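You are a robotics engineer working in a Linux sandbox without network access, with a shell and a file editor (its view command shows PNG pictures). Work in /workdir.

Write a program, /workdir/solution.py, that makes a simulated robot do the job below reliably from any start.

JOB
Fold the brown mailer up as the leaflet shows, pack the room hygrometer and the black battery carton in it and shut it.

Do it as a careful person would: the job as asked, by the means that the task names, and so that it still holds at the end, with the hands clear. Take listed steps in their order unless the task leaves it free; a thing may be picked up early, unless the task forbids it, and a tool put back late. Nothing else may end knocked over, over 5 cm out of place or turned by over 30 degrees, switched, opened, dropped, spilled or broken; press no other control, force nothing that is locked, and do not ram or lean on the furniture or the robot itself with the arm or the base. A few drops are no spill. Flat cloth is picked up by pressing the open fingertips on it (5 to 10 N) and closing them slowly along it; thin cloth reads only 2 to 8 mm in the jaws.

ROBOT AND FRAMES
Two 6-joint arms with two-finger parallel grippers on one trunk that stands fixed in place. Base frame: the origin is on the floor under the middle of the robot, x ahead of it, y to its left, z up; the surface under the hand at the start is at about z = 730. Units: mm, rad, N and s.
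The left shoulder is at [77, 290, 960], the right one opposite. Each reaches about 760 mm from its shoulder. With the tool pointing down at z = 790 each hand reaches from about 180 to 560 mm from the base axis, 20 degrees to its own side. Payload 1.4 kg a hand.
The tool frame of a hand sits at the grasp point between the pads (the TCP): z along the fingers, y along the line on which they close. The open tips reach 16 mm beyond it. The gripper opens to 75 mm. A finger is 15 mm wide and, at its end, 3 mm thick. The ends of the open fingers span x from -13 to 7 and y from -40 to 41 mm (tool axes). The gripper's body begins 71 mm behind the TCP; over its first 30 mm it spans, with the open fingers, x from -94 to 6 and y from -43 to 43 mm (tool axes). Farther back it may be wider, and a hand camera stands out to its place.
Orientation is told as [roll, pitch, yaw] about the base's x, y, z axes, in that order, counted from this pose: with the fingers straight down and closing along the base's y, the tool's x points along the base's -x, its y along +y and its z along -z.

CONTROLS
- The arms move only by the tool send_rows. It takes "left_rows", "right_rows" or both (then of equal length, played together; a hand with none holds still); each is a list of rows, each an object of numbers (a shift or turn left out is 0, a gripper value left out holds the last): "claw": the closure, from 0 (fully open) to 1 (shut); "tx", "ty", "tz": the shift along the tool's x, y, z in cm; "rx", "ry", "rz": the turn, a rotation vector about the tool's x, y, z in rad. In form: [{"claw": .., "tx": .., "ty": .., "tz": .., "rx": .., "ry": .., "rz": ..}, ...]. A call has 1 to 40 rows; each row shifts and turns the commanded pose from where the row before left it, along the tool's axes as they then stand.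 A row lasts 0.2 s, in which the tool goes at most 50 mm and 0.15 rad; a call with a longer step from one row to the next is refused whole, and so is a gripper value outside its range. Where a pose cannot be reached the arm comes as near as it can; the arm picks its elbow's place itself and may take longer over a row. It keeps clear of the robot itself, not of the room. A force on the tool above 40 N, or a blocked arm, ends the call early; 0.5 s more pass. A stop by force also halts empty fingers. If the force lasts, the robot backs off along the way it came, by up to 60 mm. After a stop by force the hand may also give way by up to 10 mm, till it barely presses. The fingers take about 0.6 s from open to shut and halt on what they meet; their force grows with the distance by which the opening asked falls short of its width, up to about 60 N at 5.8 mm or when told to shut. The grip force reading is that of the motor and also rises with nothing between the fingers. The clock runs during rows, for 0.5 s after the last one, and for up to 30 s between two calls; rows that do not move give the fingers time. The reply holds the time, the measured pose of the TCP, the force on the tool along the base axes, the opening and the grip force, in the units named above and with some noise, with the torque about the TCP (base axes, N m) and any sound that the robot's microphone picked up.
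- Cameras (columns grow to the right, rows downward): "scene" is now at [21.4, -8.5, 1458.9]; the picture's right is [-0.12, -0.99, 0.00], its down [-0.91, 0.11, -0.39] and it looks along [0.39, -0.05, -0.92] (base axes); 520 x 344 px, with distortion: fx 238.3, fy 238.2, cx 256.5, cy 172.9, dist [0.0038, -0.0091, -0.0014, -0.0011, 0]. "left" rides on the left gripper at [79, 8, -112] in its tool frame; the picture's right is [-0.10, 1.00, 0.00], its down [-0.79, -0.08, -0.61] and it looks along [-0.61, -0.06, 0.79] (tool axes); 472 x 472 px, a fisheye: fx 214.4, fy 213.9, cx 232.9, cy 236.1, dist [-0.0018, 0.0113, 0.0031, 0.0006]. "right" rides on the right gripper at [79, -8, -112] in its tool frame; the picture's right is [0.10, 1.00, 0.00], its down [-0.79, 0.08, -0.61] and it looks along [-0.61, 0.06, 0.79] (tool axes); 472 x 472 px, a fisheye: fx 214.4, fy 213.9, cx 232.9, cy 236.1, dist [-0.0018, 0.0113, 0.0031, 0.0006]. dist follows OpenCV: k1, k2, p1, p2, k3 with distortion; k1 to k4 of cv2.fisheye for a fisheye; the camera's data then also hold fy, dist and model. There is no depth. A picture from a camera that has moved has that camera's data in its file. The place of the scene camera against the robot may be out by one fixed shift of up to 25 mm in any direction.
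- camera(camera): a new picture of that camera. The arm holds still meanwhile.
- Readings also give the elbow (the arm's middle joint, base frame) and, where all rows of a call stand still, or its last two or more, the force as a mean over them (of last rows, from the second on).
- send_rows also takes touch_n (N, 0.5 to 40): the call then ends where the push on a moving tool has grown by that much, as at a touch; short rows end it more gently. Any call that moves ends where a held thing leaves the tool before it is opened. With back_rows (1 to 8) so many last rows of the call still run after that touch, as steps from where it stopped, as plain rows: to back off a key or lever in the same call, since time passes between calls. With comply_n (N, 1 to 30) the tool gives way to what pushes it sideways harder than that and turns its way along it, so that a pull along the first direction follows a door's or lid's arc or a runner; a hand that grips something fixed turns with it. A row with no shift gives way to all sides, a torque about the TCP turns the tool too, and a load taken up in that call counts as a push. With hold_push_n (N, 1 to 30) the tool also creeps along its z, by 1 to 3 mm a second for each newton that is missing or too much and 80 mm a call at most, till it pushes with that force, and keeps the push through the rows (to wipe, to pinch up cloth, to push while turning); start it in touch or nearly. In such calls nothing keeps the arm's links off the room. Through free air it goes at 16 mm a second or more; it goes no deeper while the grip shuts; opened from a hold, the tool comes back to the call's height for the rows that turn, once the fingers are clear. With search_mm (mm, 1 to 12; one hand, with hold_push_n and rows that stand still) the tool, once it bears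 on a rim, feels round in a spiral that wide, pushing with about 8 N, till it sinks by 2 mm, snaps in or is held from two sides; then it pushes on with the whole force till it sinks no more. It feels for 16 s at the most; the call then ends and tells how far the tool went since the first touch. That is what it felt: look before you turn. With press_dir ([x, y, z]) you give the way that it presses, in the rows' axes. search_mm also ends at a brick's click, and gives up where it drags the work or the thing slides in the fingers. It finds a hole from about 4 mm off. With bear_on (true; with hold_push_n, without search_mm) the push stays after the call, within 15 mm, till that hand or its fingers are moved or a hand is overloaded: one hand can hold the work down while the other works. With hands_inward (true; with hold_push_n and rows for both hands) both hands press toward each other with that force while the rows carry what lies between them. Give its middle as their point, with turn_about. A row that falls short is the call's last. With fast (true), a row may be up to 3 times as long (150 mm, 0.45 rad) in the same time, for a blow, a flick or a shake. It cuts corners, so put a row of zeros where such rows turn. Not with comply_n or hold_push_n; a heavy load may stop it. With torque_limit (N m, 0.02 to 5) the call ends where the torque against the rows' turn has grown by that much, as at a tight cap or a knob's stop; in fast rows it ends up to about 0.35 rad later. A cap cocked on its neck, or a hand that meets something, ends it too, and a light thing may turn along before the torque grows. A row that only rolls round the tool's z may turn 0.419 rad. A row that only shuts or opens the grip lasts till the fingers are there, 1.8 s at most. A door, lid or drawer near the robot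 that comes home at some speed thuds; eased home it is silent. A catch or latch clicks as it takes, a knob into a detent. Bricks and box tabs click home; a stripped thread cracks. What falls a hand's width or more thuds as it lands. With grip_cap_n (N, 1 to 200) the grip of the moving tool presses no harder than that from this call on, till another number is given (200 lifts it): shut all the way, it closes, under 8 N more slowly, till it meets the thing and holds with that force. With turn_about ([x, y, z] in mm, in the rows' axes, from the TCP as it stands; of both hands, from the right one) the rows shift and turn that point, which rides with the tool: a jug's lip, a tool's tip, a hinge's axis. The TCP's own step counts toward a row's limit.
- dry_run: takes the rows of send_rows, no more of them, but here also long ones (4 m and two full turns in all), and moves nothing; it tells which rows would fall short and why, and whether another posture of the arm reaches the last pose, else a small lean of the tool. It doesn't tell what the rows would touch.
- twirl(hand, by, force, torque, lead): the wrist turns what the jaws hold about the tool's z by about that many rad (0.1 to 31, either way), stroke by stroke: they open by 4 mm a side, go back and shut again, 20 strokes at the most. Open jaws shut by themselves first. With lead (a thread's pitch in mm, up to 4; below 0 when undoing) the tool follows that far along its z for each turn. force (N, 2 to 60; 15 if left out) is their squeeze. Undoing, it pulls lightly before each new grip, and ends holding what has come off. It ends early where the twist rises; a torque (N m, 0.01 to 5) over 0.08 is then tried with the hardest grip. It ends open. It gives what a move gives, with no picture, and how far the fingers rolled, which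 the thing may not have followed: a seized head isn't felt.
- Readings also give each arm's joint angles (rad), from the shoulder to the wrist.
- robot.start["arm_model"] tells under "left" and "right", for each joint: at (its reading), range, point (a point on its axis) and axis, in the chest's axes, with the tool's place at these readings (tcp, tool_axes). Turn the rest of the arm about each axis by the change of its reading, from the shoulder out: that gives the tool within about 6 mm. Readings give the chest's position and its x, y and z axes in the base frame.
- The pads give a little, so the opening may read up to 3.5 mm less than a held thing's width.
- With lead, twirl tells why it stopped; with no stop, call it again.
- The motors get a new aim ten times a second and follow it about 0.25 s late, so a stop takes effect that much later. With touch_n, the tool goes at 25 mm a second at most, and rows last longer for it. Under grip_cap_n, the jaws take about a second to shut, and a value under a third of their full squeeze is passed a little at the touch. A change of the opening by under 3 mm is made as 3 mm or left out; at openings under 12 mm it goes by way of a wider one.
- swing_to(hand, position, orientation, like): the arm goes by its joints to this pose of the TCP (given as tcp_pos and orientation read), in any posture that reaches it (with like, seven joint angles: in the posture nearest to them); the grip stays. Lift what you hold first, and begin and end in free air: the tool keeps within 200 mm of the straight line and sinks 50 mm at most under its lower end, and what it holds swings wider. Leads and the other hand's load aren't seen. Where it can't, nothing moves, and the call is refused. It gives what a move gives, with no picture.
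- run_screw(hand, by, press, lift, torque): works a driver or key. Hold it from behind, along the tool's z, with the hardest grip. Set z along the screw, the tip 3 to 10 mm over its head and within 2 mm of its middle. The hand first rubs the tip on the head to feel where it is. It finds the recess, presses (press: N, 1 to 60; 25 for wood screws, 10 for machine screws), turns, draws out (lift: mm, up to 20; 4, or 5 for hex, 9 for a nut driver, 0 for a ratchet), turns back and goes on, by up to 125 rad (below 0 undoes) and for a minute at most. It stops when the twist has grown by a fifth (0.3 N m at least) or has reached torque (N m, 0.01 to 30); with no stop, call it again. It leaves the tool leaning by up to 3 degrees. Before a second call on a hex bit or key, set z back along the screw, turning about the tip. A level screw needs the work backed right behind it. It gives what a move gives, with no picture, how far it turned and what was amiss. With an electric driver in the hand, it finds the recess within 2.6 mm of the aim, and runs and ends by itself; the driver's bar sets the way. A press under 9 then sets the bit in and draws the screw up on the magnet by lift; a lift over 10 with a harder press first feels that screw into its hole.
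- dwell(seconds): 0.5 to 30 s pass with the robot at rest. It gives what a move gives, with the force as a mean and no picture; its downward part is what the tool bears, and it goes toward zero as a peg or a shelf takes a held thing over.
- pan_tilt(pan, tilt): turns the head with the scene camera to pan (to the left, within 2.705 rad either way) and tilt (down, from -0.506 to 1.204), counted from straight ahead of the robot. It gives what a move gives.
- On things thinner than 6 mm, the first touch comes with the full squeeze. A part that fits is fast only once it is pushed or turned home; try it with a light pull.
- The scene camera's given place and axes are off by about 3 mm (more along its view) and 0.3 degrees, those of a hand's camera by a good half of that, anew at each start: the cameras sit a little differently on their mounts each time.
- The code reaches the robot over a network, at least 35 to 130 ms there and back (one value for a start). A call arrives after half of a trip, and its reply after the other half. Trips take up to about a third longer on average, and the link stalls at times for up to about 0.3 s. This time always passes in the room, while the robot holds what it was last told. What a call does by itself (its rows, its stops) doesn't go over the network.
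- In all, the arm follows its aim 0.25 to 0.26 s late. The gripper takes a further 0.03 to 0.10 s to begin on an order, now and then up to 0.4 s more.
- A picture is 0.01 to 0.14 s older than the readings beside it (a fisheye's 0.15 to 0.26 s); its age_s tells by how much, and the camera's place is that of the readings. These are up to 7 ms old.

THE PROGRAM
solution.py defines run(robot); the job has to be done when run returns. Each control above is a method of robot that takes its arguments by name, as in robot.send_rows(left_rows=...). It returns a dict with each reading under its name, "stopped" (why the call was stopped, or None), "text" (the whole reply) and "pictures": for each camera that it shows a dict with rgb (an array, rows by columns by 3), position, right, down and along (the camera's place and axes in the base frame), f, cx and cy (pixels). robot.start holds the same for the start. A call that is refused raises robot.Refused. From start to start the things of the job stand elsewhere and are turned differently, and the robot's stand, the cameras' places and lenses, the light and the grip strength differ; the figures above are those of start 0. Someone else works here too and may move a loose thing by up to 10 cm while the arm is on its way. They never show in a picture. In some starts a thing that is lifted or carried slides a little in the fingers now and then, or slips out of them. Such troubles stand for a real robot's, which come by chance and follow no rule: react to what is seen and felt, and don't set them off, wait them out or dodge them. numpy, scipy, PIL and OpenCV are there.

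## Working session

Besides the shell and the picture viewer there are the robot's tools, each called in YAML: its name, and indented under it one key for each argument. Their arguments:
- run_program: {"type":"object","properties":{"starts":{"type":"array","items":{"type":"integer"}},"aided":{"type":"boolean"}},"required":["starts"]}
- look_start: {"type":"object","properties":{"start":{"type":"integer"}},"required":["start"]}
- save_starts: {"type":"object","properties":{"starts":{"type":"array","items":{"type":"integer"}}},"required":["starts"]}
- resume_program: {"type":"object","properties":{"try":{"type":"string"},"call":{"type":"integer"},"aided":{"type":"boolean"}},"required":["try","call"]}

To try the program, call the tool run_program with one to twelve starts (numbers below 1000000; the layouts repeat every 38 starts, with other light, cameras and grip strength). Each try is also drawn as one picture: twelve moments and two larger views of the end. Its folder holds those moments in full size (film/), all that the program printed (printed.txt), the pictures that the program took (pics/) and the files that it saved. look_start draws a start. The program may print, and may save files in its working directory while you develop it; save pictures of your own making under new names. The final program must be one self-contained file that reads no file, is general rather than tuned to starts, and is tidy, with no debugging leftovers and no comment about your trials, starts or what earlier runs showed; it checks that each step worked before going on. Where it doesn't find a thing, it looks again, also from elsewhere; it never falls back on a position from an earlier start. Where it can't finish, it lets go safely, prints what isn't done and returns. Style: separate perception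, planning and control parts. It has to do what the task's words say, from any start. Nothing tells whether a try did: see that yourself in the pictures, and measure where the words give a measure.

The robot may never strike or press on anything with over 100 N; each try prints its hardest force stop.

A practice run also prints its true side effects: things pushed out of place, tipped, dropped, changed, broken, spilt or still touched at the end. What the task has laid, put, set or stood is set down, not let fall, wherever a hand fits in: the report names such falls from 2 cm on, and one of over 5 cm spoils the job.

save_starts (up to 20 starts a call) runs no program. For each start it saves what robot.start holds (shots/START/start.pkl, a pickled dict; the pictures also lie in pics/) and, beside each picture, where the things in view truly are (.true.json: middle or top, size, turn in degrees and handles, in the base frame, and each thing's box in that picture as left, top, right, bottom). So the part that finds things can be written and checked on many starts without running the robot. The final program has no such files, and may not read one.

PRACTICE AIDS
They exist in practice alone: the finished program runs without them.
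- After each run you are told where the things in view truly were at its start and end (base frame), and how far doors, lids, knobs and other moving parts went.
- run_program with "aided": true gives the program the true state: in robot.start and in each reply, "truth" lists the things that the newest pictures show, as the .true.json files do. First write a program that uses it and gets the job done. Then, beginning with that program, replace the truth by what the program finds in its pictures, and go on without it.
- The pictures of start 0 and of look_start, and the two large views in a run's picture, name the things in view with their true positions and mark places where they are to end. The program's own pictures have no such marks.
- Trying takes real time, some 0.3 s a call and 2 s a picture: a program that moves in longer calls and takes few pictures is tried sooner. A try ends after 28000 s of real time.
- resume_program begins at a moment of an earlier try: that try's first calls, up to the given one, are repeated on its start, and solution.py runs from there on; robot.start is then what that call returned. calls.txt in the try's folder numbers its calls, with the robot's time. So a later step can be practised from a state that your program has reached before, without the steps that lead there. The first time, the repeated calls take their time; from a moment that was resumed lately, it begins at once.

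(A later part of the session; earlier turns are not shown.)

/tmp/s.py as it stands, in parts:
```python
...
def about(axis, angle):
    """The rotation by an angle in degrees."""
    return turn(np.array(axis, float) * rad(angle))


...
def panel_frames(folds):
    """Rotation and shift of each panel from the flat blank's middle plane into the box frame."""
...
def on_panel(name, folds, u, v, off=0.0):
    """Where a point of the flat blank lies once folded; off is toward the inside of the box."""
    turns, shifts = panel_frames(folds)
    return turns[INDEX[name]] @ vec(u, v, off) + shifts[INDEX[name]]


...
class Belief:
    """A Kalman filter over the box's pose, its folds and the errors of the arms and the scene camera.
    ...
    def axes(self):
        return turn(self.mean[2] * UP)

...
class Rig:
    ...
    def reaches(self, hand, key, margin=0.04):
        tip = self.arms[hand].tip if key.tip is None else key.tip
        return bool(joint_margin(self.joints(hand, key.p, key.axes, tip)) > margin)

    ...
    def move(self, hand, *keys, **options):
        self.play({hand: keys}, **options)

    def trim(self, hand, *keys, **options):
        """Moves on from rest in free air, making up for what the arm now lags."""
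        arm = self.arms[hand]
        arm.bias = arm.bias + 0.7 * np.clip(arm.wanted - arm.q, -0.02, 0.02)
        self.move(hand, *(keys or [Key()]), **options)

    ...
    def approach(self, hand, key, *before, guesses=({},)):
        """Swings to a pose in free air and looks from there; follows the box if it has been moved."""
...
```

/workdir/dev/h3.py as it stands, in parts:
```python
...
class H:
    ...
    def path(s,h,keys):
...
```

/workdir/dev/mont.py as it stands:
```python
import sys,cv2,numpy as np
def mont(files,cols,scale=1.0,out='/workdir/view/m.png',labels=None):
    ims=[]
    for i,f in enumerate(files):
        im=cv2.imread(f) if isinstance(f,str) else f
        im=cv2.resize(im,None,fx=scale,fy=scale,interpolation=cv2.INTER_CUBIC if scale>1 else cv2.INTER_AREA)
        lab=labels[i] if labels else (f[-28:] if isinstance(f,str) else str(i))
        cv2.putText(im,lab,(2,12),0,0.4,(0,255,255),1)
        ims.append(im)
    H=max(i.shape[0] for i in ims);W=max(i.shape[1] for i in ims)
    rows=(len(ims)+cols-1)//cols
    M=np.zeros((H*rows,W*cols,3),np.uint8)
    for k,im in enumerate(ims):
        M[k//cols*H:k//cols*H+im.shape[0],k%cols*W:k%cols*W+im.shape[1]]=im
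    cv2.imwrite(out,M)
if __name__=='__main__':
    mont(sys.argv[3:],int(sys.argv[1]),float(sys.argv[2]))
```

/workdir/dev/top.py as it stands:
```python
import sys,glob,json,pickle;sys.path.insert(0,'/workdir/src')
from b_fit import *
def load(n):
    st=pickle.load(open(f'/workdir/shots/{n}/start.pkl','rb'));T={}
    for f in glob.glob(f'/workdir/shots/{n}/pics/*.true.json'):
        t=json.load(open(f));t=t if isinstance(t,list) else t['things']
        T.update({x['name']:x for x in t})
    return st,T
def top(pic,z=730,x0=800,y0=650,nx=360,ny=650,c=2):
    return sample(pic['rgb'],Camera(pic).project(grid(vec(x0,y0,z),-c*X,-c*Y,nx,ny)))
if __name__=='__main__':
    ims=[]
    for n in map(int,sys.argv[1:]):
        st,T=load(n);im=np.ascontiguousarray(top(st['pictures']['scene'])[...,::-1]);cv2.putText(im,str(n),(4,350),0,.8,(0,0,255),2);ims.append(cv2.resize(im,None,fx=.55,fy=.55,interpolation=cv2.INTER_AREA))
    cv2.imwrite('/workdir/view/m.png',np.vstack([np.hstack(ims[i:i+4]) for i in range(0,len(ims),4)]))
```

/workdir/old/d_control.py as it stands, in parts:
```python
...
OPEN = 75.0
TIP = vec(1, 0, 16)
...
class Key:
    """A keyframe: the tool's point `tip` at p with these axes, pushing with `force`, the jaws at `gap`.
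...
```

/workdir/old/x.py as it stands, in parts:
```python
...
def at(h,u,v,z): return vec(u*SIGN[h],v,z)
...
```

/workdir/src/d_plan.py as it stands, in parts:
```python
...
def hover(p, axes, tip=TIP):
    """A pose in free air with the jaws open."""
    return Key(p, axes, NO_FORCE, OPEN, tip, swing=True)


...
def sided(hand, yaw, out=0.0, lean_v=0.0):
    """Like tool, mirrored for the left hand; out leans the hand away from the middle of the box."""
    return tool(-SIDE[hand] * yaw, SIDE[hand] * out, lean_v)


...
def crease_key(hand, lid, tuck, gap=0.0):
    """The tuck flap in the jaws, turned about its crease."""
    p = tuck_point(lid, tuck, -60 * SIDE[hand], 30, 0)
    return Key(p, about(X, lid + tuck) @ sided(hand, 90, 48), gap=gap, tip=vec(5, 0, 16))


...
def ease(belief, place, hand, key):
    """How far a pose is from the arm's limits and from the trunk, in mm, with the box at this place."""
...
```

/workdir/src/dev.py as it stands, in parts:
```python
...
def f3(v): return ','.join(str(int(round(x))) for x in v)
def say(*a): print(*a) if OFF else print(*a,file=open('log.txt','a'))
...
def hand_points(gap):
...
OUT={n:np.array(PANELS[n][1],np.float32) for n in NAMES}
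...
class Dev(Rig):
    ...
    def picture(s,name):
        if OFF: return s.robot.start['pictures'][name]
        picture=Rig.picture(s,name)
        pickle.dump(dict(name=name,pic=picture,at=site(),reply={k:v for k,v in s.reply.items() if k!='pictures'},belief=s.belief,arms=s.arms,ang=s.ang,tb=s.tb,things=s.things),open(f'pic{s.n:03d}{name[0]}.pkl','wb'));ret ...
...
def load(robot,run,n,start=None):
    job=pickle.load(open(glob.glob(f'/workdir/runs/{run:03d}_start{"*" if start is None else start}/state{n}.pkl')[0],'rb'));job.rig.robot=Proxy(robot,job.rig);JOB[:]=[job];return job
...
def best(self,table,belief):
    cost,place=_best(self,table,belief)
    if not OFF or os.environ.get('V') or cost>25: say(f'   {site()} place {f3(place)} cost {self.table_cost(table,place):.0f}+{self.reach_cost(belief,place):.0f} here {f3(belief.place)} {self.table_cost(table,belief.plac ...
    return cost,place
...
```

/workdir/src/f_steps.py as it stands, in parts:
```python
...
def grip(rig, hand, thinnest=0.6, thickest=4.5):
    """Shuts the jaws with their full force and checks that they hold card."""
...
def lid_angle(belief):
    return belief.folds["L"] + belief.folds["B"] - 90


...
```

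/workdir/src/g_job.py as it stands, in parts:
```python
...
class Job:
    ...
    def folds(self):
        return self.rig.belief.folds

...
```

```bash
cd /workdir; cat src/c_find.py; cat dev/lg.py dev/build.py dev/off.py; python3 dev/lg.py 082 2 246 290 230
```

```text
from b_fit import *

# ============================================================================================
# Perception: finding the blank, the items and the free table in a view from above
# ============================================================================================


WHOLE_TABLE = (100, -640, 2), 4, (190, 330)


class TopView:
    """A picture laid onto a level plane above the table, rows along x and columns along y. Its layers
    are the warmth, the greenness and the lightness of each cell, counted from the table's."""

    def __init__(self, camera, rgb, corner, cell, shape):
        self.corner, self.cell, self.eye = vec(*corner), cell, camera.position
        pixels = camera.project(grid(self.corner, cell * X, cell * Y, *shape))
        logs = np.log(sample(cv2.GaussianBlur(rgb.astype(np.float32), (0, 0), 0.6), pixels) + 4)
        red, green, blue = logs.transpose(2, 0, 1)
        layers = np.dstack([red - blue, green - (red + blue) / 2, logs.mean(2)])
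        lit = layers[layers[..., 2] >= np.percentile(layers[..., 2], 50)]
        self.layers = layers - np.median(lit[lit[:, 0] >= np.percentile(lit[:, 0], 40)], axis=0)

    def place(self, row, column):
        return self.corner[:2] + self.cell * vec(row, column)

    def cells(self, points):
        return (points - self.corner[:2]) / self.cell

    def bare(self):
        """Cells that have the colour of wood or card."""
        warmth, green, light = cv2.GaussianBlur(self.layers, (0, 0), 0.7).transpose(2, 0, 1)
        return (np.abs(warmth - 0.08) < 0.28) & (np.abs(green) < 0.12) & (light > -0.9)


def paint(image, outline, colour, cell):
    """Fills an outline, given in mm from the image's middle."""
    corners = np.round((np.array(outline)[:, ::-1] / cell + len(image) // 2) * 16).astype(np.int32)
    return cv2.fillPoly(image, [corners], colour, cv2.LINE_AA, 4)


def flat_turn(angle):
    return about(UP, angle)[:2, :2]


def blank_guesses(top, count=4):
    """Likely poses (x, y, yaw) of the flat blank: it is darker than the table, its creases more so."""
    bare = cv2.erode(top.bare().astype(np.float32), np.ones((3, 3)))
    light = top.layers[..., 2]
    local = cv2.GaussianBlur(light * bare, (0, 0), 10 / top.cell) / (cv2.GaussianBlur(bare, (0, 0), 10 / top.cell) + 1e-3)
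    detail, size, found = np.tanh((light - local) / 0.04) * bare, 2 * int(350 / top.cell) + 1, []
    for yaw in range(-180, 180, 3):
        drawing = np.zeros((size, size), np.uint8)
        for _, outline in PANELS.values():
            paint(drawing, np.array(outline) @ flat_turn(yaw).T, 200, top.cell)
        for name in FOLDS:
            outline = PANELS[name][1]
            paint(drawing, np.array([outline[0], outline[-1]]) @ flat_turn(yaw).T, 255, top.cell)
        shade = -drawing.astype(np.float32)
        kernel = cv2.GaussianBlur(shade, (0, 0), 2.5 / top.cell) - cv2.GaussianBlur(shade, (0, 0), 10 / top.cell)
        match = cv2.filter2D(detail, -1, kernel, borderType=cv2.BORDER_CONSTANT)
        found.append((match.max(), *top.place(*np.unravel_index(match.argmax(), match.shape)), yaw))
    guesses = []
    for _, x, y, yaw in sorted(found, reverse=True):
        if all(np.hypot(x - a, y - b) > 30 or abs(wrapped(yaw - c)) > 10 for a, b, c in guesses):
            guesses.append((x, y, yaw))
    return guesses[:count]


class Item:
    """A thing to pack: its size, its colour and the printed patch on its face, as top view layers."""

    WEIGHTS = np.float32([1, 2.5, 0.35])

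    def __init__(self, name, size, colour, patch, patch_colour):
        self.name, self.size, self.colour, self.patch, self.patch_colour = name, size, colour, patch, patch_colour

    def drawing(self, yaw, skew, cell):
        """The item from above; skew is how far its foot seems to lie from its top."""
        def corners(half, low, high):
            return np.array([(-half, low), (half, low), (half, high), (-half, high)]) @ flat_turn(yaw).T

        def cover(outline):
            return paint(np.zeros((size, size), np.uint8), outline, 255, cell)[..., None] / np.float32(255)

        size, (width, length, _) = 2 * int(62 / cell) + 1, self.size
        face = corners(width / 2 - cell / 2, cell / 2 - length / 2, length / 2 - cell / 2)
        whole = cv2.convexHull(np.float32([*face, *(face + skew)]))[:, 0]
        image = cover(whole) * np.float32(self.colour)
        image += cover(corners(*self.patch)) * (np.float32(self.patch_colour) - np.float32(self.colour))
        return cv2.GaussianBlur(image * self.WEIGHTS, (0, 0), 2 / cell)

    def shows_print(self, top, spot):
        """Whether the patch's hue differs from the rest of the face as it should."""
        def hue(along):
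            points = np.array([(a, b) for a in range(-16, 17, 4) for b in along]) @ flat_turn(spot[2]).T + spot[:2]
            return np.median(sample(np.float32(top.layers[..., :2]), top.cells(points)[None, :, ::-1])[0], axis=0)

        _, low, high = self.patch
        wanted = (vec(*self.patch_colour) - self.colour)[:2]
        return (hue(range(low + 3, high - 2, 3)) - hue(range(3 - self.size[1] // 2, low - 2, 3))) @ wanted > 0.2 * wanted @ wanted

    def find(self, top, yaws):
        """The best match (x, y, yaw) in a top view at the height of the item's face, or None."""
        middle = top.place(*(vec(*top.layers.shape[:2]) / 2))
        skew = (top.eye[:2] - middle) * self.size[2] / top.eye[2]
        image = np.clip(top.layers, (-0.5, -0.2, -1), (0.7, 0.2, 0.4)).astype(np.float32) * self.WEIGHTS
        size = len(self.drawing(0, skew, top.cell))
        window = cv2.getStructuringElement(cv2.MORPH_ELLIPSE, (size, size)).astype(np.float32)
        window /= window.sum()
        variance = (cv2.filter2D(image**2, -1, window) - cv2.filter2D(image, -1, window) ** 2).sum(2)
        matches = []
        for yaw in yaws:
            drawing = self.drawing(yaw, skew, top.cell)
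            drawing -= (drawing * window[..., None]).sum((0, 1))
            kernel = drawing * window[..., None] / np.sqrt((drawing**2 * window[..., None]).sum())
            match = sum(cv2.filter2D(image[..., k], -1, kernel[..., k]) for k in range(3)) / np.sqrt(variance + 0.004)
            matches.append((match.max(), *top.place(*np.unravel_index(match.argmax(), match.shape)), yaw))
        spots = [vec(*spot) for score, *spot in sorted(matches, reverse=True) if score > 0.45]
        return next((spot for spot in spots if self.shows_print(top, spot)), None)


HYGROMETER = Item("room hygrometer", (54, 78, 20), (-0.42, -0.07, 0.2), (21, -12, 33), (-0.42, 0.06, -0.1))
CARTON = Item("black battery carton", (52, 60, 17), (-0.45, -0.08, -0.8), (25, 13, 29), (0.6, 0.04, -0.25))


class Table:
    """The table's front edge, and how far each spot lies from anything that stands on the table."""

    def __init__(self, top, outline):
        self.top = top
        bare = cv2.morphologyEx(top.bare().astype(np.uint8), cv2.MORPH_CLOSE, np.ones((2, 2)))
        labels = cv2.connectedComponents(cv2.morphologyEx(bare, cv2.MORPH_OPEN, np.ones((3, 3))))[1]
        free = labels == 1 + np.bincount(labels.ravel(), minlength=2)[1:].argmax()
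        middle = free[:, free.shape[1] // 3:-free.shape[1] // 3]
        first = int((middle.mean(1) > 0.5).argmax())
        self.edge = min(top.place(first, 0)[0], outline[:, 0].min() + 15)
        free[:first + 4] = True
        inside, outside = (cv2.distanceTransform(np.uint8(mask), cv2.DIST_L2, 5) for mask in (free, ~free))
        self.distance = top.cell * (inside - outside)

    def room(self, points):
        cells = np.clip(np.round(self.top.cells(points)).astype(int), 0, np.array(self.distance.shape) - 1)
        return self.distance[cells[..., 0], cells[..., 1]]
import sys,re
r,s,a,b=map(int,sys.argv[1:5]);n=0;w=int(sys.argv[5]) if len(sys.argv)>5 else 150
for l in open(f'/workdir/runs/{r:03d}_start{s}/log.txt'):
    m=re.match(r'(?:== mark )?(\d+) ',l)
    if m: n=int(m[1])
    if a<=n<=b and ' place ' not in l: print(re.sub(r' +',' ',l.rstrip())[:w])
import re,sys
parts=[open(f'/workdir/src/{n}.py').read() for n in 'a_geometry b_fit c_find d_plan e_control f_steps g_job'.split()]
text='\n\n'.join(re.sub(r'^from [a-g]_\w+ import \*\n+','',p,flags=re.M).strip('\n')+'\n' for p in parts)
open(sys.argv[1] if len(sys.argv)>1 else '/workdir/solution.py','w').write(text)
print(len(text.split('\n')),'lines')
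import os,sys;os.environ['OFF']='1';sys.path.insert(0,'/workdir/src')
from dev import *
from top import load as shot
class Fake:
    Refused=KeyError
    def __init__(s,n):
        s.start,T=shot(n);s.start['truth']=list(T.values())
        for f in sorted(glob.glob("/workdir/runs/*_start*/pic003s.pkl")):
            if int(f.split('_start')[1].split('/')[0])%38==n: s.start['pictures']['scene']=pickle.load(open(f,'rb'))['pic']
    def pan_tilt(s,**k): return {}
f_steps.grip=g_job.grip=lambda *a,**k:None
Dev.torque=lambda s,h:np.zeros(3)
_pick=f_steps.pick
def pick(rig,*a):
    g=Dev.gap;Dev.gap=lambda s,h:53
    try: return _pick(rig,*a)
    finally: Dev.gap=g
g_job.pick=pick
_seat=g_job.seat_wall
for n in map(int,sys.argv[1:]):
    say('#',n);t=time.time()
    guard(lambda r:new(r).run())(Fake(n))
246 fold_wing:501 l -151,10,211 e-1,0,1 F1,-1,-2 g75 box-3,2,2,y-1 lw=93
247 LOOK l q0.72 c4 n45 s32,16 tip -150,4,211 box-3,-3,2,y-1 rt~78(82) ri~92(97) lw~92(93)
248 let_go:24 r 127,69,232 e0,2,-1 F-1,-3,-1 g75 box-3,-3,1,y-1
249 fold_wings:146 l -563,-123,240 e-2,-1,1 F0,0,-3 g75 box-3,-3,1,y-1
== mark 249 shut 407,-78,-88 t519
250 hold_wing:509 l -95,3,151 e1,2,0 F-3,-1,0 g75 box-3,-3,1,y-1
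251 LOOK l q0.80 c2 n31 tip -97,5,151 box-4,-2,1,y-0 rt~78(82) ri~92(97) lw~87(93)
252 hold_wing:510 l -98,47,111 e1,0,-2 F-2,-2,1 g2/53 box-4,-1,2,y-0 lw=90
253 hold_wing:512 l -97,45,107 e1,-2,-6 F1,-3,9 g2/53 box-4,-1,2,y-0 L=2
== mark 253 crease_tuck 406,-79,-89 t528
254 crease_tuck:532 r 94,69,248 e0,-3,-6 F-1,-3,-1 g75 box-4,-1,2,y-0
255 LOOK r q0.77 c2 n36 tip 95,70,248 box-3,0,2,y-0 rt~78(82) ri~92(97)
256 crease_tuck:533 r 60,69,226 e0,1,2 F1,1,0 g2/53 box-3,1,2,y-0
257 crease_tuck:537 r 61,48,218 e1,6,16 r0,4,-1 F1,-2,5 g12/53 box-4,5,2,y-0 T=52 [ometer -49,-2,14,y91] [carton 36,-4,12,y91] ['stopped in row 31 (right hand): the arm was blocked; the com']
!! Trouble in shutting the lid: stopped in row 31 (right hand): the arm was blocked; the commanded pose is now the measured one ['shut:151', 'crease_tuck:537', 'move:178', 'play:160']
258 let_go:24 r 104,7,223 e-1,-2,-1 F0,2,0 g75 box-3,3,1,y-1 B=90 T=27
259 rise:40 r 101,6,247 e-1,0,2 F-2,1,-2 g75 box-3,3,1,y-1
260 <lambda>:43 r 399,-143,240 e1,1,0 F-2,-2,-2 g75 box-3,3,1,y-1
261 <lambda>:43 r 403,-145,232 e4,-1,-8 F1,-1,1 g75 box-3,3,1,y-1
262 let_go:24 l -98,-11,135 e-1,-3,-4 F2,2,-2 g75 box-3,3,1,y-1
263 rise:40 l -96,-8,159 e2,0,-1 F0,2,-2 g75 box-3,3,1,y-1
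264 <lambda>:43 l -562,-122,236 e-1,2,-3 F2,-3,-2 g75 box-3,3,1,y-1 [spacer -625,173,13,y-1]
265 <lambda>:43 l -551,-123,230 e9,2,-10 r-1,-2,3 F0,-1,2 g75 box-3,3,1,y-1
266 LOOK s q0.58 c1 n49 at 406,-79,-89 box-4,2,1,y-1 L~3(1) T~2(27) ri~92(97)
267 overlook:62 l -108,-106,209 e4,-3,-1 F-3,-4,-2 g75 box-4,2,1,y-1
268 LOOK l q0.69 c2 n41 s29,29,26,13,9 tip -102,-112,209 box-1,-1,1,y-0 L~4(1) T~3(27) ri~93(97)
268 LOOK l q0.68 c0 n41 s28,28,28,30,22 tip -103,-112,209 box-1,-1,1,y-0 T~32(27) ri~93(97)
269 take_stock:80 l -555,-141,242 e2,-5,2 F-1,0,-2 g75 box-1,-1,1,y-0 [spacer -625,116,13,y-0]
270 overlook:62 r 107,-111,210 e-2,-1,0 F-1,2,1 g75 box-1,-1,1,y-0
271 LOOK r q0.69 c3 n40 s26,26,26,13,6 tip 106,-111,210 box-2,-1,1,y-0 L~4(1) T~31(27) ri~93(97)
271 LOOK r q0.72 c1 n39 s30,29,29,30,29 tip 105,-110,210 box-2,-1,1,y-0 T~31(27) ri~93(97)
272 take_stock:80 r 404,-145,241 e1,-3,1 F-1,-2,0 g75 box-2,-1,1,y-0
== mark 272 shut 409,-77,-90 t578
273 hold_wing:509 l -97,0,149 e1,1,0 F-2,-1,1 g75 box-2,-1,1,y-0
274 LOOK l q0.77 c0 n29 tip -96,0,149 box-2,-1,1,y-0 ri~93(97)
275 hold_wing:510 l -99,44,112 e0,-1,0 F-3,-2,0 g2/53 box-5,1,2,y1 F=90
276 hold_wing:512 l -97,42,108 e1,-3,-4 F-1,-2,10 g2/53 box-5,1,2,y1
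== mark 276 crease_tuck 409,-77,-90 t587
277 crease_tuck:532 r 96,33,245 e3,1,-1 F1,3,0 g75 box-5,1,2,y1
278 LOOK r q0.76 c7 n29 tip 98,29,244 box-4,1,2,y0 ri~93(97)
279 crease_tuck:533 r 58,50,218 e-2,1,-1 F2,-2,3 g2/53 box-4,1,2,y0 T=31
280 crease_tuck:537 r 59,43,216 e-1,1,15 r-1,4,0 F2,-2,6 g14/53 box-4,3,2,y0 L=4 T=50 ['stopped in row 20 (right hand): the arm was blocked; the com']
!! Trouble in shutting the lid: stopped in row 20 (right hand): the arm was blocked; the commanded pose is now the measured one ['shut:151', 'crease_tuck:537', 'move:178', 'play:160']
281 let_go:24 r 102,3,221 e-3,-1,-2 F-1,2,-3 g75 box-4,2,1,y-1 L=2 T=27
282 rise:40 r 99,0,246 e-2,-1,1 F-1,0,-2 g75 box-4,2,1,y-1
283 <lambda>:43 r 402,-142,241 e1,1,1 F-2,-3,-1 g75 box-4,2,1,y-1
284 <lambda>:43 r 406,-145,232 e5,-2,-8 F1,0,0 g75 box-4,2,1,y-1
285 let_go:24 l -97,-11,137 e1,-1,-2 F2,1,0 g75 box-4,2,1,y-1
286 rise:40 l -97,-10,156 e1,0,-2 F-1,1,-2 g75 box-4,2,1,y-1
287 <lambda>:43 l -559,-129,236 e0,3,-4 F1,-3,-1 g75 box-4,2,1,y-1
288 <lambda>:43 l -549,-131,229 e10,2,-11 r-1,-2,2 F0,-1,1 g75 box-4,2,1,y-1
289 LOOK s q0.61 c0 n42 at 409,-74,-89 box-2,2,1,y-1 L~4(2) T~30(27) ri~93(97)
290 overlook:62 l -112,-110,205 e0,-3,-5 F-3,-2,-1 g75 box-2,2,1,y-1
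```

```bash
cd /workdir; grep -h 'crease_tuck' runs/07*/log.txt runs/08[01]*/log.txt | cut -c1-200 | tail -30; ls runs/082_start2 | head -30; ls runs/082_start2/film
```

```text
EXC Trouble('the right hand cannot reach [ 30.  41. 168.]') ['run:7', 'crease_tuck:212', 'follow:219', 'move:160', 'play:84', 'play:120', 'plan:108', 'reach:98']
== mark 248   crease_tuck 376,41,-88 t495
249 crease_tuck:392 r 72,67,175 e0,0,0 F0,1,-1 g24 box2,0,1,y-1   
250 crease_tuck:393 r 31,65,225 e1,-4,-5 F1,-5,-3 g2/58 box2,3,13,y0,t5 L=-2 [ometer -56,-5,20,y91,t5] [carton 47,-4,26,y91,t5]  
251 crease_tuck:395 r 38,9,147 e8,-18,-55 r-10,-4,2 F0,0,2 g2/58 box-5,70,9,y2,t4 B=91 L=59 T=8 [ometer -63,58,16,y93,t4] [carton 40,62,22,y93,t4]  
252 crease_tuck:396 r 33,34,213 e3,-5,-9 F2,-3,-2 g2/58 box-7,68,20,y-1,t13 L=24 T=4 [ometer -65,56,27,y91,t13] [carton 38,57,30,y91,t13]  
== mark 254   crease_tuck 374,38,-89 t508
255 crease_tuck:396 r 92,68,254 e-2,-1,0 F1,-4,-1 g75 box-2,5,2,y-0   
257 crease_tuck:397 r 61,68,222 e1,0,-2 F1,-2,0 g2/58 box0,1,1,y-1   
258 crease_tuck:401 r 63,42,202 e3,0,1 F0,0,4 g2/58 box0,1,1,y-1 L=-1 T=79  
259 crease_tuck:402 r 64,48,216 e4,2,-1 F1,-3,0 g2/58 box0,1,2,y-1 L=1 T=44  ['the left forearm leant on something, up to 5 N']
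== mark 303   crease_tuck 382,8,-85 t563
304 crease_tuck:396 r 95,69,251 e1,1,-2 F0,0,-1 g75 box0,3,2,y-0   
306 crease_tuck:397 r 60,66,223 e0,-1,-1 F2,4,0 g2/58 box1,1,2,y-0   
307 crease_tuck:401 r 61,38,201 e1,-3,0 F1,-1,4 g2/58 box1,1,1,y-0 T=76  
308 crease_tuck:402 r 61,46,215 e1,0,-1 F3,-4,0 g2/58 box1,1,2,y-0 T=42  
== mark 270   crease_tuck 408,-17,-94 t558
271 crease_tuck:396 r 95,68,254 e1,0,0 F0,3,1 g75 box-2,5,2,y-0   
273 crease_tuck:397 r 62,68,220 e2,0,-4 F1,0,3 g2/58 box-2,2,1,y-0   
274 crease_tuck:401 r 64,46,204 e4,4,3 F5,0,4 g2/58 box-2,3,2,y1 T=79  
275 crease_tuck:402 r 62,52,214 e2,5,-2 r7,0,0 F-2,1,0 g2/58 box-2,10,2,y1 L=2 T=47 [ometer -50,2,13,y93] [carton 42,2,12,y90]  ['the left forearm leant on something, up to 25 N', 'stopped in row 11 (
EXC Trouble('stopped in row 11 (left hand): the force on the tool passed its limit at 41 N (the readings are from after the stop); the commanded pose is now the measured one') ['run:5', 'run:165', 'fo
calls.txt
film
film.png
fit003s.jpg
fit006r.jpg
fit015r.jpg
fit018r.jpg
fit030r.jpg
fit032r.jpg
fit035r.jpg
fit037r.jpg
fit040r.jpg
fit043r.jpg
fit049r.jpg
fit051l.jpg
fit056l.jpg
fit058l.jpg
fit066l.jpg
fit068r.jpg
fit071l.jpg
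fit076r.jpg
fit081r.jpg
fit083r.jpg
fit091r.jpg
fit094l.jpg
fit096l.jpg
fit099l.jpg
fit105r.jpg
fit112l.jpg
fit114l.jpg
00_0s.png
01_39s.png
02_71s.png
03_109s.png
04_138s.png
05_198s.png
06_251s.png
07_350s.png
08_413s.png
09_561s.png
10_656s.png
11_749s.png
```

```bash
cd /workdir; cat > solution.py <<'E'
import sys; sys.path.insert(0,'/workdir/src')
from dev import *
@guard
def run(robot):
    job=load(robot,82,253,2); rig=job.rig; hand='right'
    def key(tuck, gap=0.0):
        return crease_key(hand, lid_angle(rig.belief), tuck, gap)
    first = rig.belief.folds["T"]
    start = key(first, OPEN)
    rig.approach(hand, hover(start.p - 45 * start.axes[:, 2], start.axes, start.tip))
    rig.trim(hand, key(first, 40), key(first, 20), key(first, 10), key(first), rest=3, grip_cap_n=200)
    grip(rig, hand)
    for tuck in range(12,96,12):
        k=crease_key(hand,-2,tuck)
        if rig.reaches(hand,k):
            rig.move(hand,k,rest=1)
            say(tuck,np.round(rig.arms[hand].q,2),np.round(rig.arms[hand].wanted,2),rig.reply['right_wrist_torque'])
            if tuck in(48,72): rig.picture('scene'); rig.picture('right'); rig.picture('left')
E
```

```text
(no output)
```

resume_program:
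  try: "082_start2"
  call: 253
  aided: true

```text
start 2: the program ran to its end; ended at 542 s after 15 calls; force stops 0; side effects: pk box flap is still touched; pk box left dust is still touched; picture: runs/083_start2/film.png
truly, at the start (base frame, mm): brown mailer middle [386.0, -88.0, 731.0], turned -110.0 degrees; room hygrometer middle [356.0, 325.0, 740.0], turned 175.0 degrees; brown mailer inside top [390.0, -89.0, 733.0], turned -110.0 degrees; black battery carton middle [393.0, -377.0, 738.0], turned -125.0 degrees; brown mailer right outer wall middle [337.0, -219.0, 731.0], turned to 0.0 degrees (shut 90.0, open 0.0); brown mailer right wall top middle [325.0, -252.0, 731.0], turned to 0.0 degrees (shut 90.0, open 0.0); brown mailer right inner wall middle [314.0, -284.0, 731.0], turned to 0.0 degrees (shut 90.0, open 0.0); brown mailer left front ear middle [342.0, 72.0, 731.0], turned to -0.0 degrees (shut 90.0, open 0.0); brown mailer right front ear middle [249.0, -181.0, 731.0], turned to -0.0 degrees (shut 90.0, open 0.0); brown mailer right back ear middle [430.0, -248.0, 731.0], turned to 0.0 degrees (shut 90.0, open 0.0); brown mailer front wall middle [294.0, -54.0, 731.0], turned to 0.0 degrees (shut 90.0, open 0.0); brown mailer left outer wall middle [434.0, 43.0, 731.0], turned to 0.0 degrees (shut 90.0, open 0.0); brown mailer back wall middle [478.0, -122.0, 731.0], turned to -0.0 degrees (shut 90.0, open 0.0); brown mailer left wall top middle [447.0, 76.0, 731.0], turned to 0.0 degrees (shut 90.0, open 0.0); brown mailer left inner wall middle [458.0, 108.0, 731.0], turned to 0.0 degrees (shut 90.0, open 0.0); brown mailer right lid wing middle [528.0, -269.0, 731.0], turned to 0.0 degrees (shut 90.0, open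 0.0)
truly, at the end (base frame, mm): brown mailer middle [408.0, -75.0, 733.0], turned -88.0 degrees; room hygrometer middle [399.0, -30.0, 745.0], turned 3.0 degrees; brown mailer inside top [412.0, -75.0, 735.0], turned -88.0 degrees; black battery carton middle [400.0, -115.0, 744.0], turned 2.0 degrees; brown mailer left lid wing middle [450.0, 23.0, 860.0], turned to 88.8 degrees (shut 90.0, open 0.0); brown mailer left wall top middle [407.0, 30.0, 797.0], turned to 80.6 degrees (shut 90.0, open 0.0); brown mailer tuck flap middle [452.0, -74.0, 941.0], turned to 51.8 degrees (shut 90.0, open 0.0); brown mailer left inner wall middle [406.0, 26.0, 766.0], turned to 98.7 degrees (shut 90.0, open 0.0); brown mailer left outer wall middle [406.0, 33.0, 765.0], turned to 89.6 degrees (shut 90.0, open 0.0); brown mailer right lid wing middle [455.0, -170.0, 860.0], turned to 93.4 degrees (shut 90.0, open 0.0); brown mailer lid middle [476.0, -73.0, 859.0], turned to 4.0 degrees (shut 90.0, open 0.0); brown mailer left front ear middle [369.0, 29.0, 765.0], turned to 89.6 degrees (shut 90.0, open 0.0); brown mailer back wall middle [476.0, -73.0, 763.0], turned to 88.8 degrees (shut 90.0, open 0.0); brown mailer right wall top middle [413.0, -180.0, 797.0], turned to 81.9 degrees (shut 90.0, open 0.0); brown mailer front wall middle [342.0, -77.0, 767.0], turned to 89.4 degrees (shut 90.0, open 0.0); brown mailer right inner wall middle [412.0, -177.0, 766.0], turned to 97.3 degrees (shut 90.0, open 0.0)
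truly, parts that move: brown mailer right outer wall turns from 90 (shut) to 0 (open) degrees: 0 at the start, 0 to 90.4 on the way, 89.6 at the end; brown mailer right wall top turns from 90 (shut) to 0 (open) degrees: 0 at the start, 0 to 98.8 on the way, 81.9 at the end; brown mailer right inner wall turns from 90 (shut) to 0 (open) degrees: 0 at the start, 0 to 110.6 on the way, 97.3 at the end; brown mailer left front ear turns from 90 (shut) to 0 (open) degrees: -0 at the start, -7.9 to 172 on the way, 89.6 at the end; brown mailer right front ear turns from 90 (shut) to 0 (open) degrees: -0 at the start, -7.9 to 172 on the way, 89.6 at the end; brown mailer right back ear turns from 90 (shut) to 0 (open) degrees: 0 at the start, 0 to 170.6 on the way, 89.6 at the end; brown mailer front wall turns from 90 (shut) to 0 (open) degrees: 0 at the start, 0 to 140.2 on the way, 89.4 at the end; brown mailer left outer wall turns from 90 (shut) to 0 (open) degrees: 0 at the start, 0 to 90.4 on the way, 89.6 at the end
```

```bash
cd /workdir; cat runs/083_start2/log.txt | cut -c1-220; ls runs/083_start2/pics; python3 dev/mont.py 3 1 $(ls runs/083_start2/pics/*.png | tail -6)
```

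```text
254 run:10 r 94,68,247 e0,-4,-7 F-1,-5,-1 g75 box-4,-1,2,y-0   
255 LOOK r q0.76 c2 n35 tip 94,68,247 box-3,0,2,y-0  rt~78(82) ri~92(97)
256 run:11 r 61,70,226 e1,1,2 F1,4,1 g2/53 box-3,1,2,y-0   
257 run:16 r 60,64,226 e0,-2,3 F1,4,1 g2/53 box-3,1,2,y-0 T=10  
12 [ 0.1  0.4  1.6  0.9  0.7 -1.4] [ 0.1  0.4  1.6  0.9  0.7 -1.3] [-0.12, 0.17, 0.25]
258 run:16 r 61,58,225 e1,-1,3 F0,3,2 g2/53 box-3,1,2,y-0 T=21  
24 [ 0.2  0.2  1.9  0.6  0.8 -1.4] [ 0.2  0.2  1.9  0.6  0.8 -1.3] [-0.29, 0.26, 0.1]
259 run:16 r 61,52,222 e1,-2,3 F0,3,2 g2/53 box-3,1,2,y-0 T=33  
36 [ 0.2  0.   2.1  0.3  0.8 -1.4] [ 0.2  0.   2.1  0.2  0.8 -1.4] [-0.25, 0.33, -0.04]
260 run:16 r 60,48,218 e0,-2,3 F3,-1,2 g2/53 box-3,1,2,y-0 T=45  
48 [ 0.2 -0.1  2.4 -0.1  0.8 -1.4] [ 0.2 -0.   2.4 -0.1  0.8 -1.4] [0.07, 0.32, 0.34]
264 run:16 r 61,47,215 e1,1,5 F3,-1,8 g3/53 box-3,3,3,y1,t1 T=52 [carton 37,-6,13,y91,t1]  
60 [ 0.2 -0.   2.6 -0.5  0.9 -1.4] [ 0.2 -0.   2.6 -0.5  0.9 -1.4] [-0.33, 1.34, 0.27]
265 run:16 r 61,48,216 e1,5,12 r-1,3,-1 F5,0,10 g9/53 box-3,3,3,y1,t2 L=4  
72 [ 0.2  0.1  2.7 -1.   0.9 -1.4] [ 0.2  0.1  2.7 -1.   0.9 -1.4] [-0.2, 1.72, 0.59]
END 268 ro=90 rt=82 ri=97 lfe=90 rfe=90 rbe=90 F=89 lo=90 B=89 lt=81 li=99 rw=93 lbe=90 L=4 lw=89 T=52
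298_right.json
298_right.png
304_scene.json
304_scene.png
305_right.json
305_right.png
306_left.json
306_left.png
309_scene.json
309_scene.png
310_right.json
310_right.png
311_left.json
311_left.png
```

View /workdir/view/m.png

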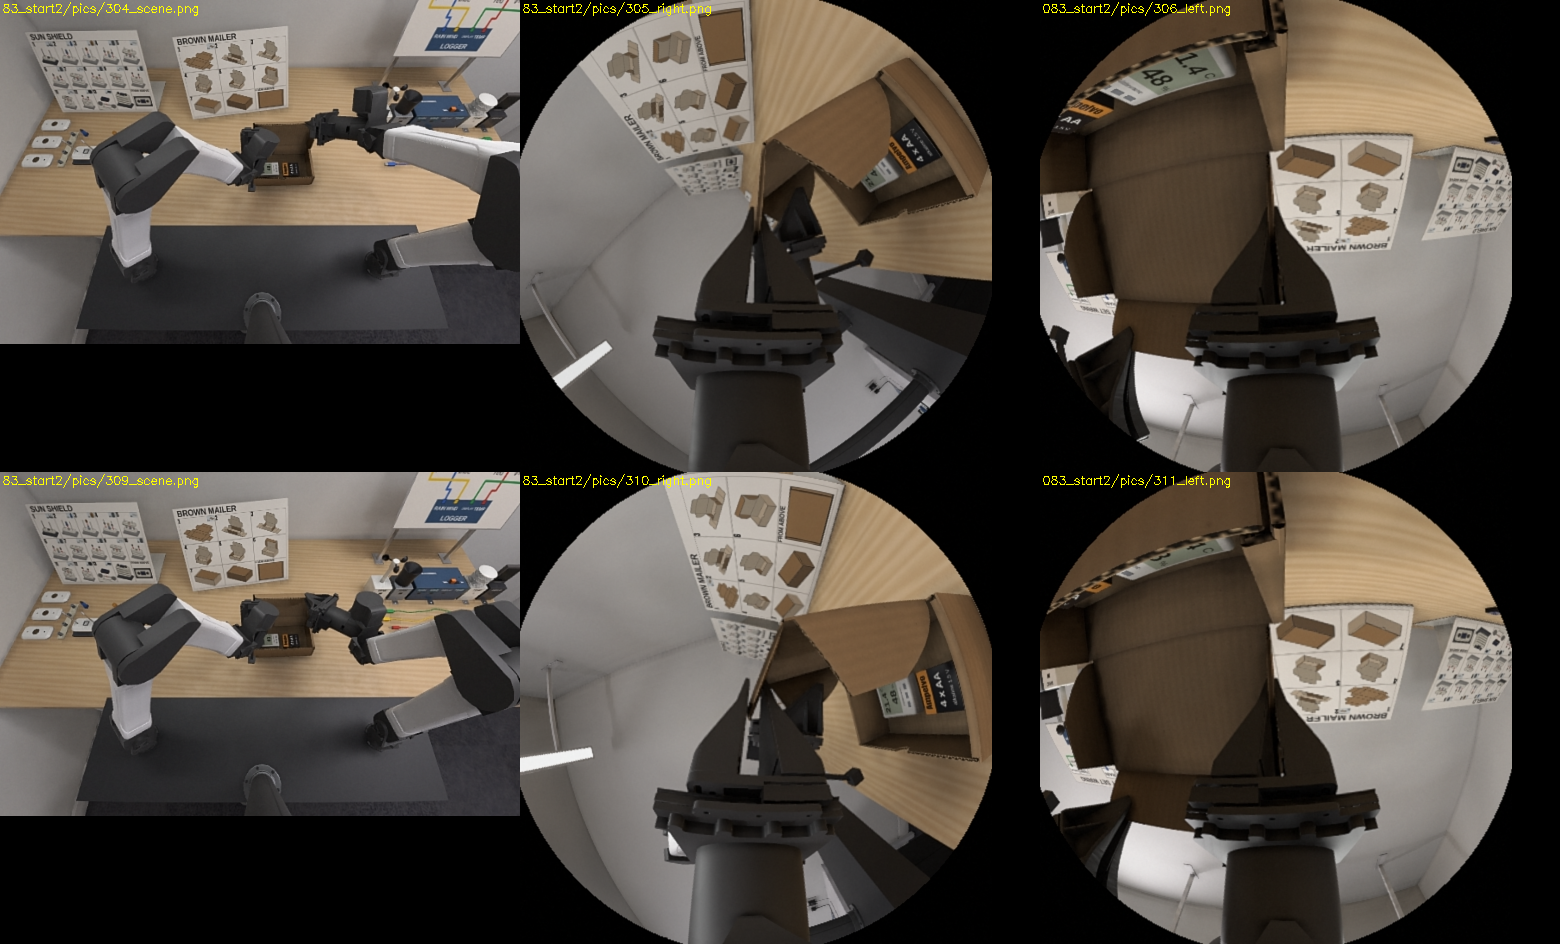

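```bash
cd /workdir; cat > dev/t30.py <<'E'
import os,sys;os.environ['OFF']='1';sys.path.insert(0,'/workdir/src')
from dev import *
import dev
def clr(p,R,gap,folds,names):
    P,L=hand_points(gap);W=p+P@R.T;T,S=panel_frames(folds);best=(99,'','')
    for n in names:
        k=INDEX[n];loc=(W-S[k])@T[k]
        for i in range(len(P)):
            if abs(loc[i,2])<40:
                d=np.hypot(max(0,-cv2.pointPolygonTest(OUT[n],(float(loc[i,0]),float(loc[i,1])),True)),loc[i,2])-1.4
                if d<best[0]: best=(round(d),L[i],n)
    return best
base=dict(F=90,B=90,lo=90,ro=90,lt=82,rt=82,li=98,ri=98,rw=92,**EARS_IN)
b=Belief()
for w in (90,70,60,50):
  for lean in (56,64,72):
    f={**base,'lw':w};hand='left'
    p=on_panel('lw',f,*at(hand,WING_U+26,178,0)[:2]);R=about(UP,w-90)@sided(hand,0,0,lean)
    o=min((*clr(p-R@TIP,R,2,{**f,'T':T},['T']),T) for T in range(0,125,5))
    e=[round(ease(b,vec(x,y,-90),hand,Key(p,R,tip=TIP))) for x,y in ((370,0),(400,0),(400,-80),(400,60),(430,-60))]
    print(w,lean,f3(p),o,clr(p-R@TIP,R,2,f,['F','lo','lt']),e)
E
python3 dev/t30.py
```

```text
90 56 -97,41,113 (-1, np.str_('fin'), 'T', 105) (44, np.str_('fin'), 'lo') [70, 100, 100, 100, 130]
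90 64 -97,41,113 (-1, np.str_('fin'), 'T', 105) (43, np.str_('fin'), 'lo') [72, 102, 102, 90, 132]
90 72 -97,41,113 (3, np.str_('fin'), 'T', 105) (34, np.str_('cam'), 'lo') [78, 104, 104, 72, 128]
70 56 -106,42,113 (2, np.str_('fin'), 'T', 80) (43, np.str_('fin'), 'lo') [83, 113, 113, 100, 143]
70 64 -106,42,113 (9, np.str_('fin'), 'T', 100) (43, np.str_('fin'), 'lo') [75, 96, 115, 75, 145]
70 72 -106,42,113 (15, np.str_('fin'), 'T', 120) (42, np.str_('fin'), 'lo') [57, 74, 102, 56, 103]
60 56 -110,44,113 (9, np.str_('fin'), 'T', 80) (43, np.str_('fin'), 'lo') [97, 119, 129, 104, 159]
60 64 -110,44,113 (16, np.str_('fin'), 'T', 105) (43, np.str_('fin'), 'lo') [72, 95, 130, 79, 141]
60 72 -110,44,113 (22, np.str_('fin'), 'T', 120) (42, np.str_('fin'), 'lo') [54, 72, 91, 61, 97]
50 56 -114,47,113 (14, np.str_('fin'), 'T', 105) (43, np.str_('fin'), 'lo') [102, 126, 150, 115, 170]
50 64 -114,47,113 (22, np.str_('fin'), 'T', 120) (43, np.str_('fin'), 'lo') [78, 101, 130, 92, 144]
50 72 -114,47,113 (29, np.str_('fin'), 'T', 120) (42, np.str_('fin'), 'lo') [59, 82, 92, 74, 101]
```

```bash
cd /workdir; python3 dev/lg.py 082 16 135 200 190; grep -h 'SPOT' runs/082_start2/log.txt runs/082_start27/log.txt | head -20
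```

```text
135 LOOK l q0.67 c1 n110 s79,78,78 tip -68,-75,101 box1,4,2,y1 F~80(80)
== mark 135 first_wall 393,38,-91 t246
136 first_wall:85 r 519,-111,237 e-1,1,-3 F1,3,1 g75 box1,4,2,y1
137 hold_back_e:275 l -105,89,82 e0,-2,-2 F-3,-6,0 g75 box1,4,2,y1
138 LOOK l q0.54 c6 n119 tip -102,89,80 box2,3,2,y0
139 hold_back_e:277 l -104,88,41 e1,-2,-2 F1,-1,1 g10 box2,3,2,y0
140 grip:17 l -104,89,41 e1,-2,-2 F0,-1,2 g2/58 box-1,2,2,y-1 lbe=93
141 hold_back_e:280 l -104,88,40 e1,-2,-4 F-1,-3,10 g2/58 box-1,2,2,y-1
142 turn_back:295 l -102,46,41 e3,-3,-5 F0,0,10 g2/58 box-2,0,1,y-1 B=49
143 hold_back_e:275 r 101,50,82 e-3,0,-7 F3,-5,0 g75 box-2,0,1,y-1
144 LOOK r q0.66 c2 n91 tip 101,51,83 box0,-1,1,y1
145 hold_back_e:277 r 107,51,43 e2,2,-4 F0,-1,3 g10 box0,-1,1,y1 rbe=87
146 grip:17 r 103,52,43 e-2,2,-4 F1,-1,2 g2/58 box1,0,1,y1 rbe=92
147 hold_back_e:280 r 103,52,41 e-2,3,-6 F1,-2,11 g2/58 box1,0,1,y1
148 let_go:24 l -98,-9,90 e2,1,1 F1,3,-2 g75 box1,0,2,y1 lbe=90
149 turn_back:295 r 101,31,30 e-4,2,-2 F1,0,10 g2/58 box1,0,1,y1 B=78
== mark 149 clamp_ears 395,41,-92 t280
150 look_along:306 l -161,-21,120 e0,-1,-2 F1,-4,-1 g75 box1,0,1,y1
151 LOOK l q0.68 c3 n83 tip -159,-15,121 box2,6,1,y1
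152 match_back:316 r 102,36,27 e-4,3,-2 F1,-1,11 g2/58 box2,6,1,y1 B=83
153 LOOK l q0.66 c3 n74 tip -159,-17,121 box3,6,1,y1 B~81(83)
154 clamp_ears:325 l -105,-34,96 e0,-2,-1 F1,3,0 g75 box3,6,1,y1
155 LOOK l q0.63 c7 n94 tip -105,-34,94 box3,4,1,y0
156 clamp_ears:327 l -106,-2,15 e-1,-2,0 F-1,-2,0 g30 box3,4,1,y0
157 clamp_ears:328 l -103,2,16 e2,2,1 F-2,-2,2 g3/58 box3,4,1,y0
158 clamp_ears:330 l -103,-1,8 e1,-3,-1 F-1,-1,7 g3/14 r 102,29,23 e-4,3,-2 r0,3,-1 F1,-3,11 g2/58 box3,4,1,y0 B=91 F=86
159 grip:16 l -103,0,8 e1,-3,-1 F-2,-1,8 g3/23 box3,4,1,y0
160 grip:17 l -102,0,8 e1,-3,-1 F-1,-1,9 g2/58 box3,5,1,y0
161 clamp_ears:335 l -102,-1,8 e1,-3,-1 F-2,-2,12 g2/58 box3,5,1,y0
162 let_go:24 r 105,-14,70 e2,3,-9 F-2,3,-2 g75 box3,5,1,y0 B=89
163 look_along:306 r 160,-20,113 e0,0,-6 F1,-3,-1 g75 box3,5,1,y0 B=91
164 LOOK r q0.64 c2 n79 s51,22,10,47 tip 159,-22,113 box3,4,1,y0
== mark 164 roll_wall 392,42,-91 t308
165 reach_under:230 r 262,-6,51 e1,2,-4 F0,0,2 g75 box3,4,1,y0 L=-3
166 LOOK r q0.64 c4 n67 tip 259,-9,54 box2,4,1,y0
167 reach_under:231 r 265,-6,43 e0,2,-2 F-2,-1,3 g0/44 box2,4,1,y0
168 reach_under:233 r 270,-7,20 e0,1,-2 F-2,-3,2 g0/44 box2,4,1,y0
169 reach_under:234 l -107,0,9 e-2,-2,-1 F2,1,2 g2/58 box0,3,13,y0,t6 lo=6
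170 reach_under:235 r 217,-5,9 e2,3,-2 F1,0,3 g0/44 box-1,3,13,y0,t6
171 reach_under:236 l -103,1,8 e1,-1,-1 F-3,-4,8 g2/58 box1,4,2,y0 lo=1 ri=5 ro=10 rt=5
172 roll_wall:348 l -102,1,8 e1,0,-1 F-5,-4,14 g3/58 box1,5,1,y0
173 roll_wall:350 r 182,-3,93 e1,5,1 F2,1,-2 g11 box2,5,1,y0 B=89 ri=8 ro=45 rt=9
174 roll_wall:350 r 83,-13,106 e0,-5,-7 F4,-3,3 g64 box2,5,1,y0 rfe=90 ri=13 ro=90 rt=23
175 roll_wall:350 r 61,-14,61 e6,-6,-15 F0,0,5 g75 box2,5,1,y0 ri=36 rt=68
176 roll_wall:350 r 61,-11,39 e5,-3,-10 F0,-1,0 g62 box2,5,1,y0 B=91 ri=57 rt=72
177 roll_wall:350 r 70,-7,26 e0,1,-2 F2,-2,2 g42 box3,5,1,y0 ri=72
178 roll_wall:350 r 91,-5,15 e-1,3,-3 F2,-2,2 g17 box3,5,1,y0 rbe=90 ri=98 rt=74
179 roll_wall:352 l -102,2,9 e2,1,-1 F0,3,7 g2/58 box3,5,2,y0
== mark 179 seat_wall 392,41,-91 t335
180 seat_wall:358 r 98,-6,15 e-2,2,-3 F1,-2,1 g28 box3,5,1,y0 ri=93 rt=72
181 seat_wall:361 r 104,-4,15 e0,4,-3 F-2,2,0 g8/45 box2,5,1,y0 ri=111 rt=69
182 seat_wall:364 r 105,-4,15 e1,0,-1 F3,-4,4 g9/10 box2,5,1,y0
183 seat_wall:369 r 105,-6,13 e1,-2,-3 F1,-2,13 g9/10 box2,5,1,y0
184 seat_wall:369 r 106,-7,7 e2,-3,-9 F-1,-1,16 g9/10 box2,5,1,y0
185 seat_wall:369 r 106,-9,2 e2,-5,-13 F0,-3,19 g9/10 box2,5,1,y0
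186 seat_wall:361 r 104,-4,12 e-1,4,-6 F-4,3,-1 g9/40 box2,5,1,y-1 ri=113 rt=67
187 seat_wall:364 r 106,-2,11 e2,3,-2 F4,-5,3 g9/41 box3,6,1,y0
188 seat_wall:366 r 106,0,10 e2,4,-2 F2,-5,2 g9/8 box2,6,1,y0
189 seat_wall:369 r 105,-2,8 e1,2,-4 F-1,0,12 g9/9 box2,6,1,y0
190 seat_wall:369 r 106,-4,4 e2,0,-9 F-2,0,16 g9/10 box2,6,1,y0
191 seat_wall:369 r 106,-6,2 e3,-2,-11 F-2,-1,19 g9/9 box2,6,1,y0
192 seat_wall:361 r 104,-2,13 e-1,6,-5 F-2,3,0 g8/58 box2,6,2,y0
193 seat_wall:364 r 106,-1,12 e2,1,-1 F3,-4,4 g9/9 box2,6,1,y0
194 seat_wall:369 r 106,-3,9 e2,0,-3 F1,-3,13 g9/10 box2,6,1,y0
195 seat_wall:369 r 106,-4,3 e2,-2,-10 F0,-1,15 g9/4 box3,6,1,y0
196 seat_wall:369 r 106,-6,2 e3,-4,-11 F-1,-1,20 g9/5 box3,5,1,y0
!! Trouble in rolling one side wall: the right wall did not click in ['first_wall:96', 'seat_wall:373']
197 let_go:24 r 105,-22,65 e2,1,-4 F-1,3,-1 g75 box3,6,1,y0 B=89 ri=68 ro=88 rt=61
198 rise:40 r 106,-24,105 e3,0,-5 F1,0,-1 g75 box3,6,1,y0
199 <lambda>:43 r 523,-112,233 e-1,0,-6 F-2,-2,-2 g75 box3,6,1,y0 B=91 rfe=88
200 <lambda>:43 r 518,-114,227 e-7,-2,-12 F0,-2,2 g75 box3,6,1,y0
184 SPOT s ometer 360,320,-186 off 4,-5,y-1
187 SPOT l ometer 354,322,174 off -2,-3,y-1
190 SPOT l ometer 354,320,174 off -2,-5,y-1
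203 SPOT l ometer 386,-33,2 off 2,-6,y-1
206 SPOT s carton 396,-376,-122 off 3,1,y3
209 SPOT r carton 394,-380,-124 off 1,-3,y1
212 SPOT r carton 394,-380,-124 off 1,-3,y1
224 SPOT r carton 381,-115,6 off 1,-2,y6
182 SPOT s ometer 304,444,-48 off 1,-5,y4
185 SPOT l ometer 300,452,-52 off -3,3,y0
188 SPOT l ometer 300,452,-50 off -3,3,y2
201 SPOT l ometer none
216 SPOT s ometer 380,40,-180 off 9,-1,y-1
232 SPOT s ometer 356,-52,-180 off 6,-2,y-2
236 SPOT l ometer none
251 SPOT s ometer 344,-156,-180 off 7,-3,y1
255 SPOT l ometer none
```

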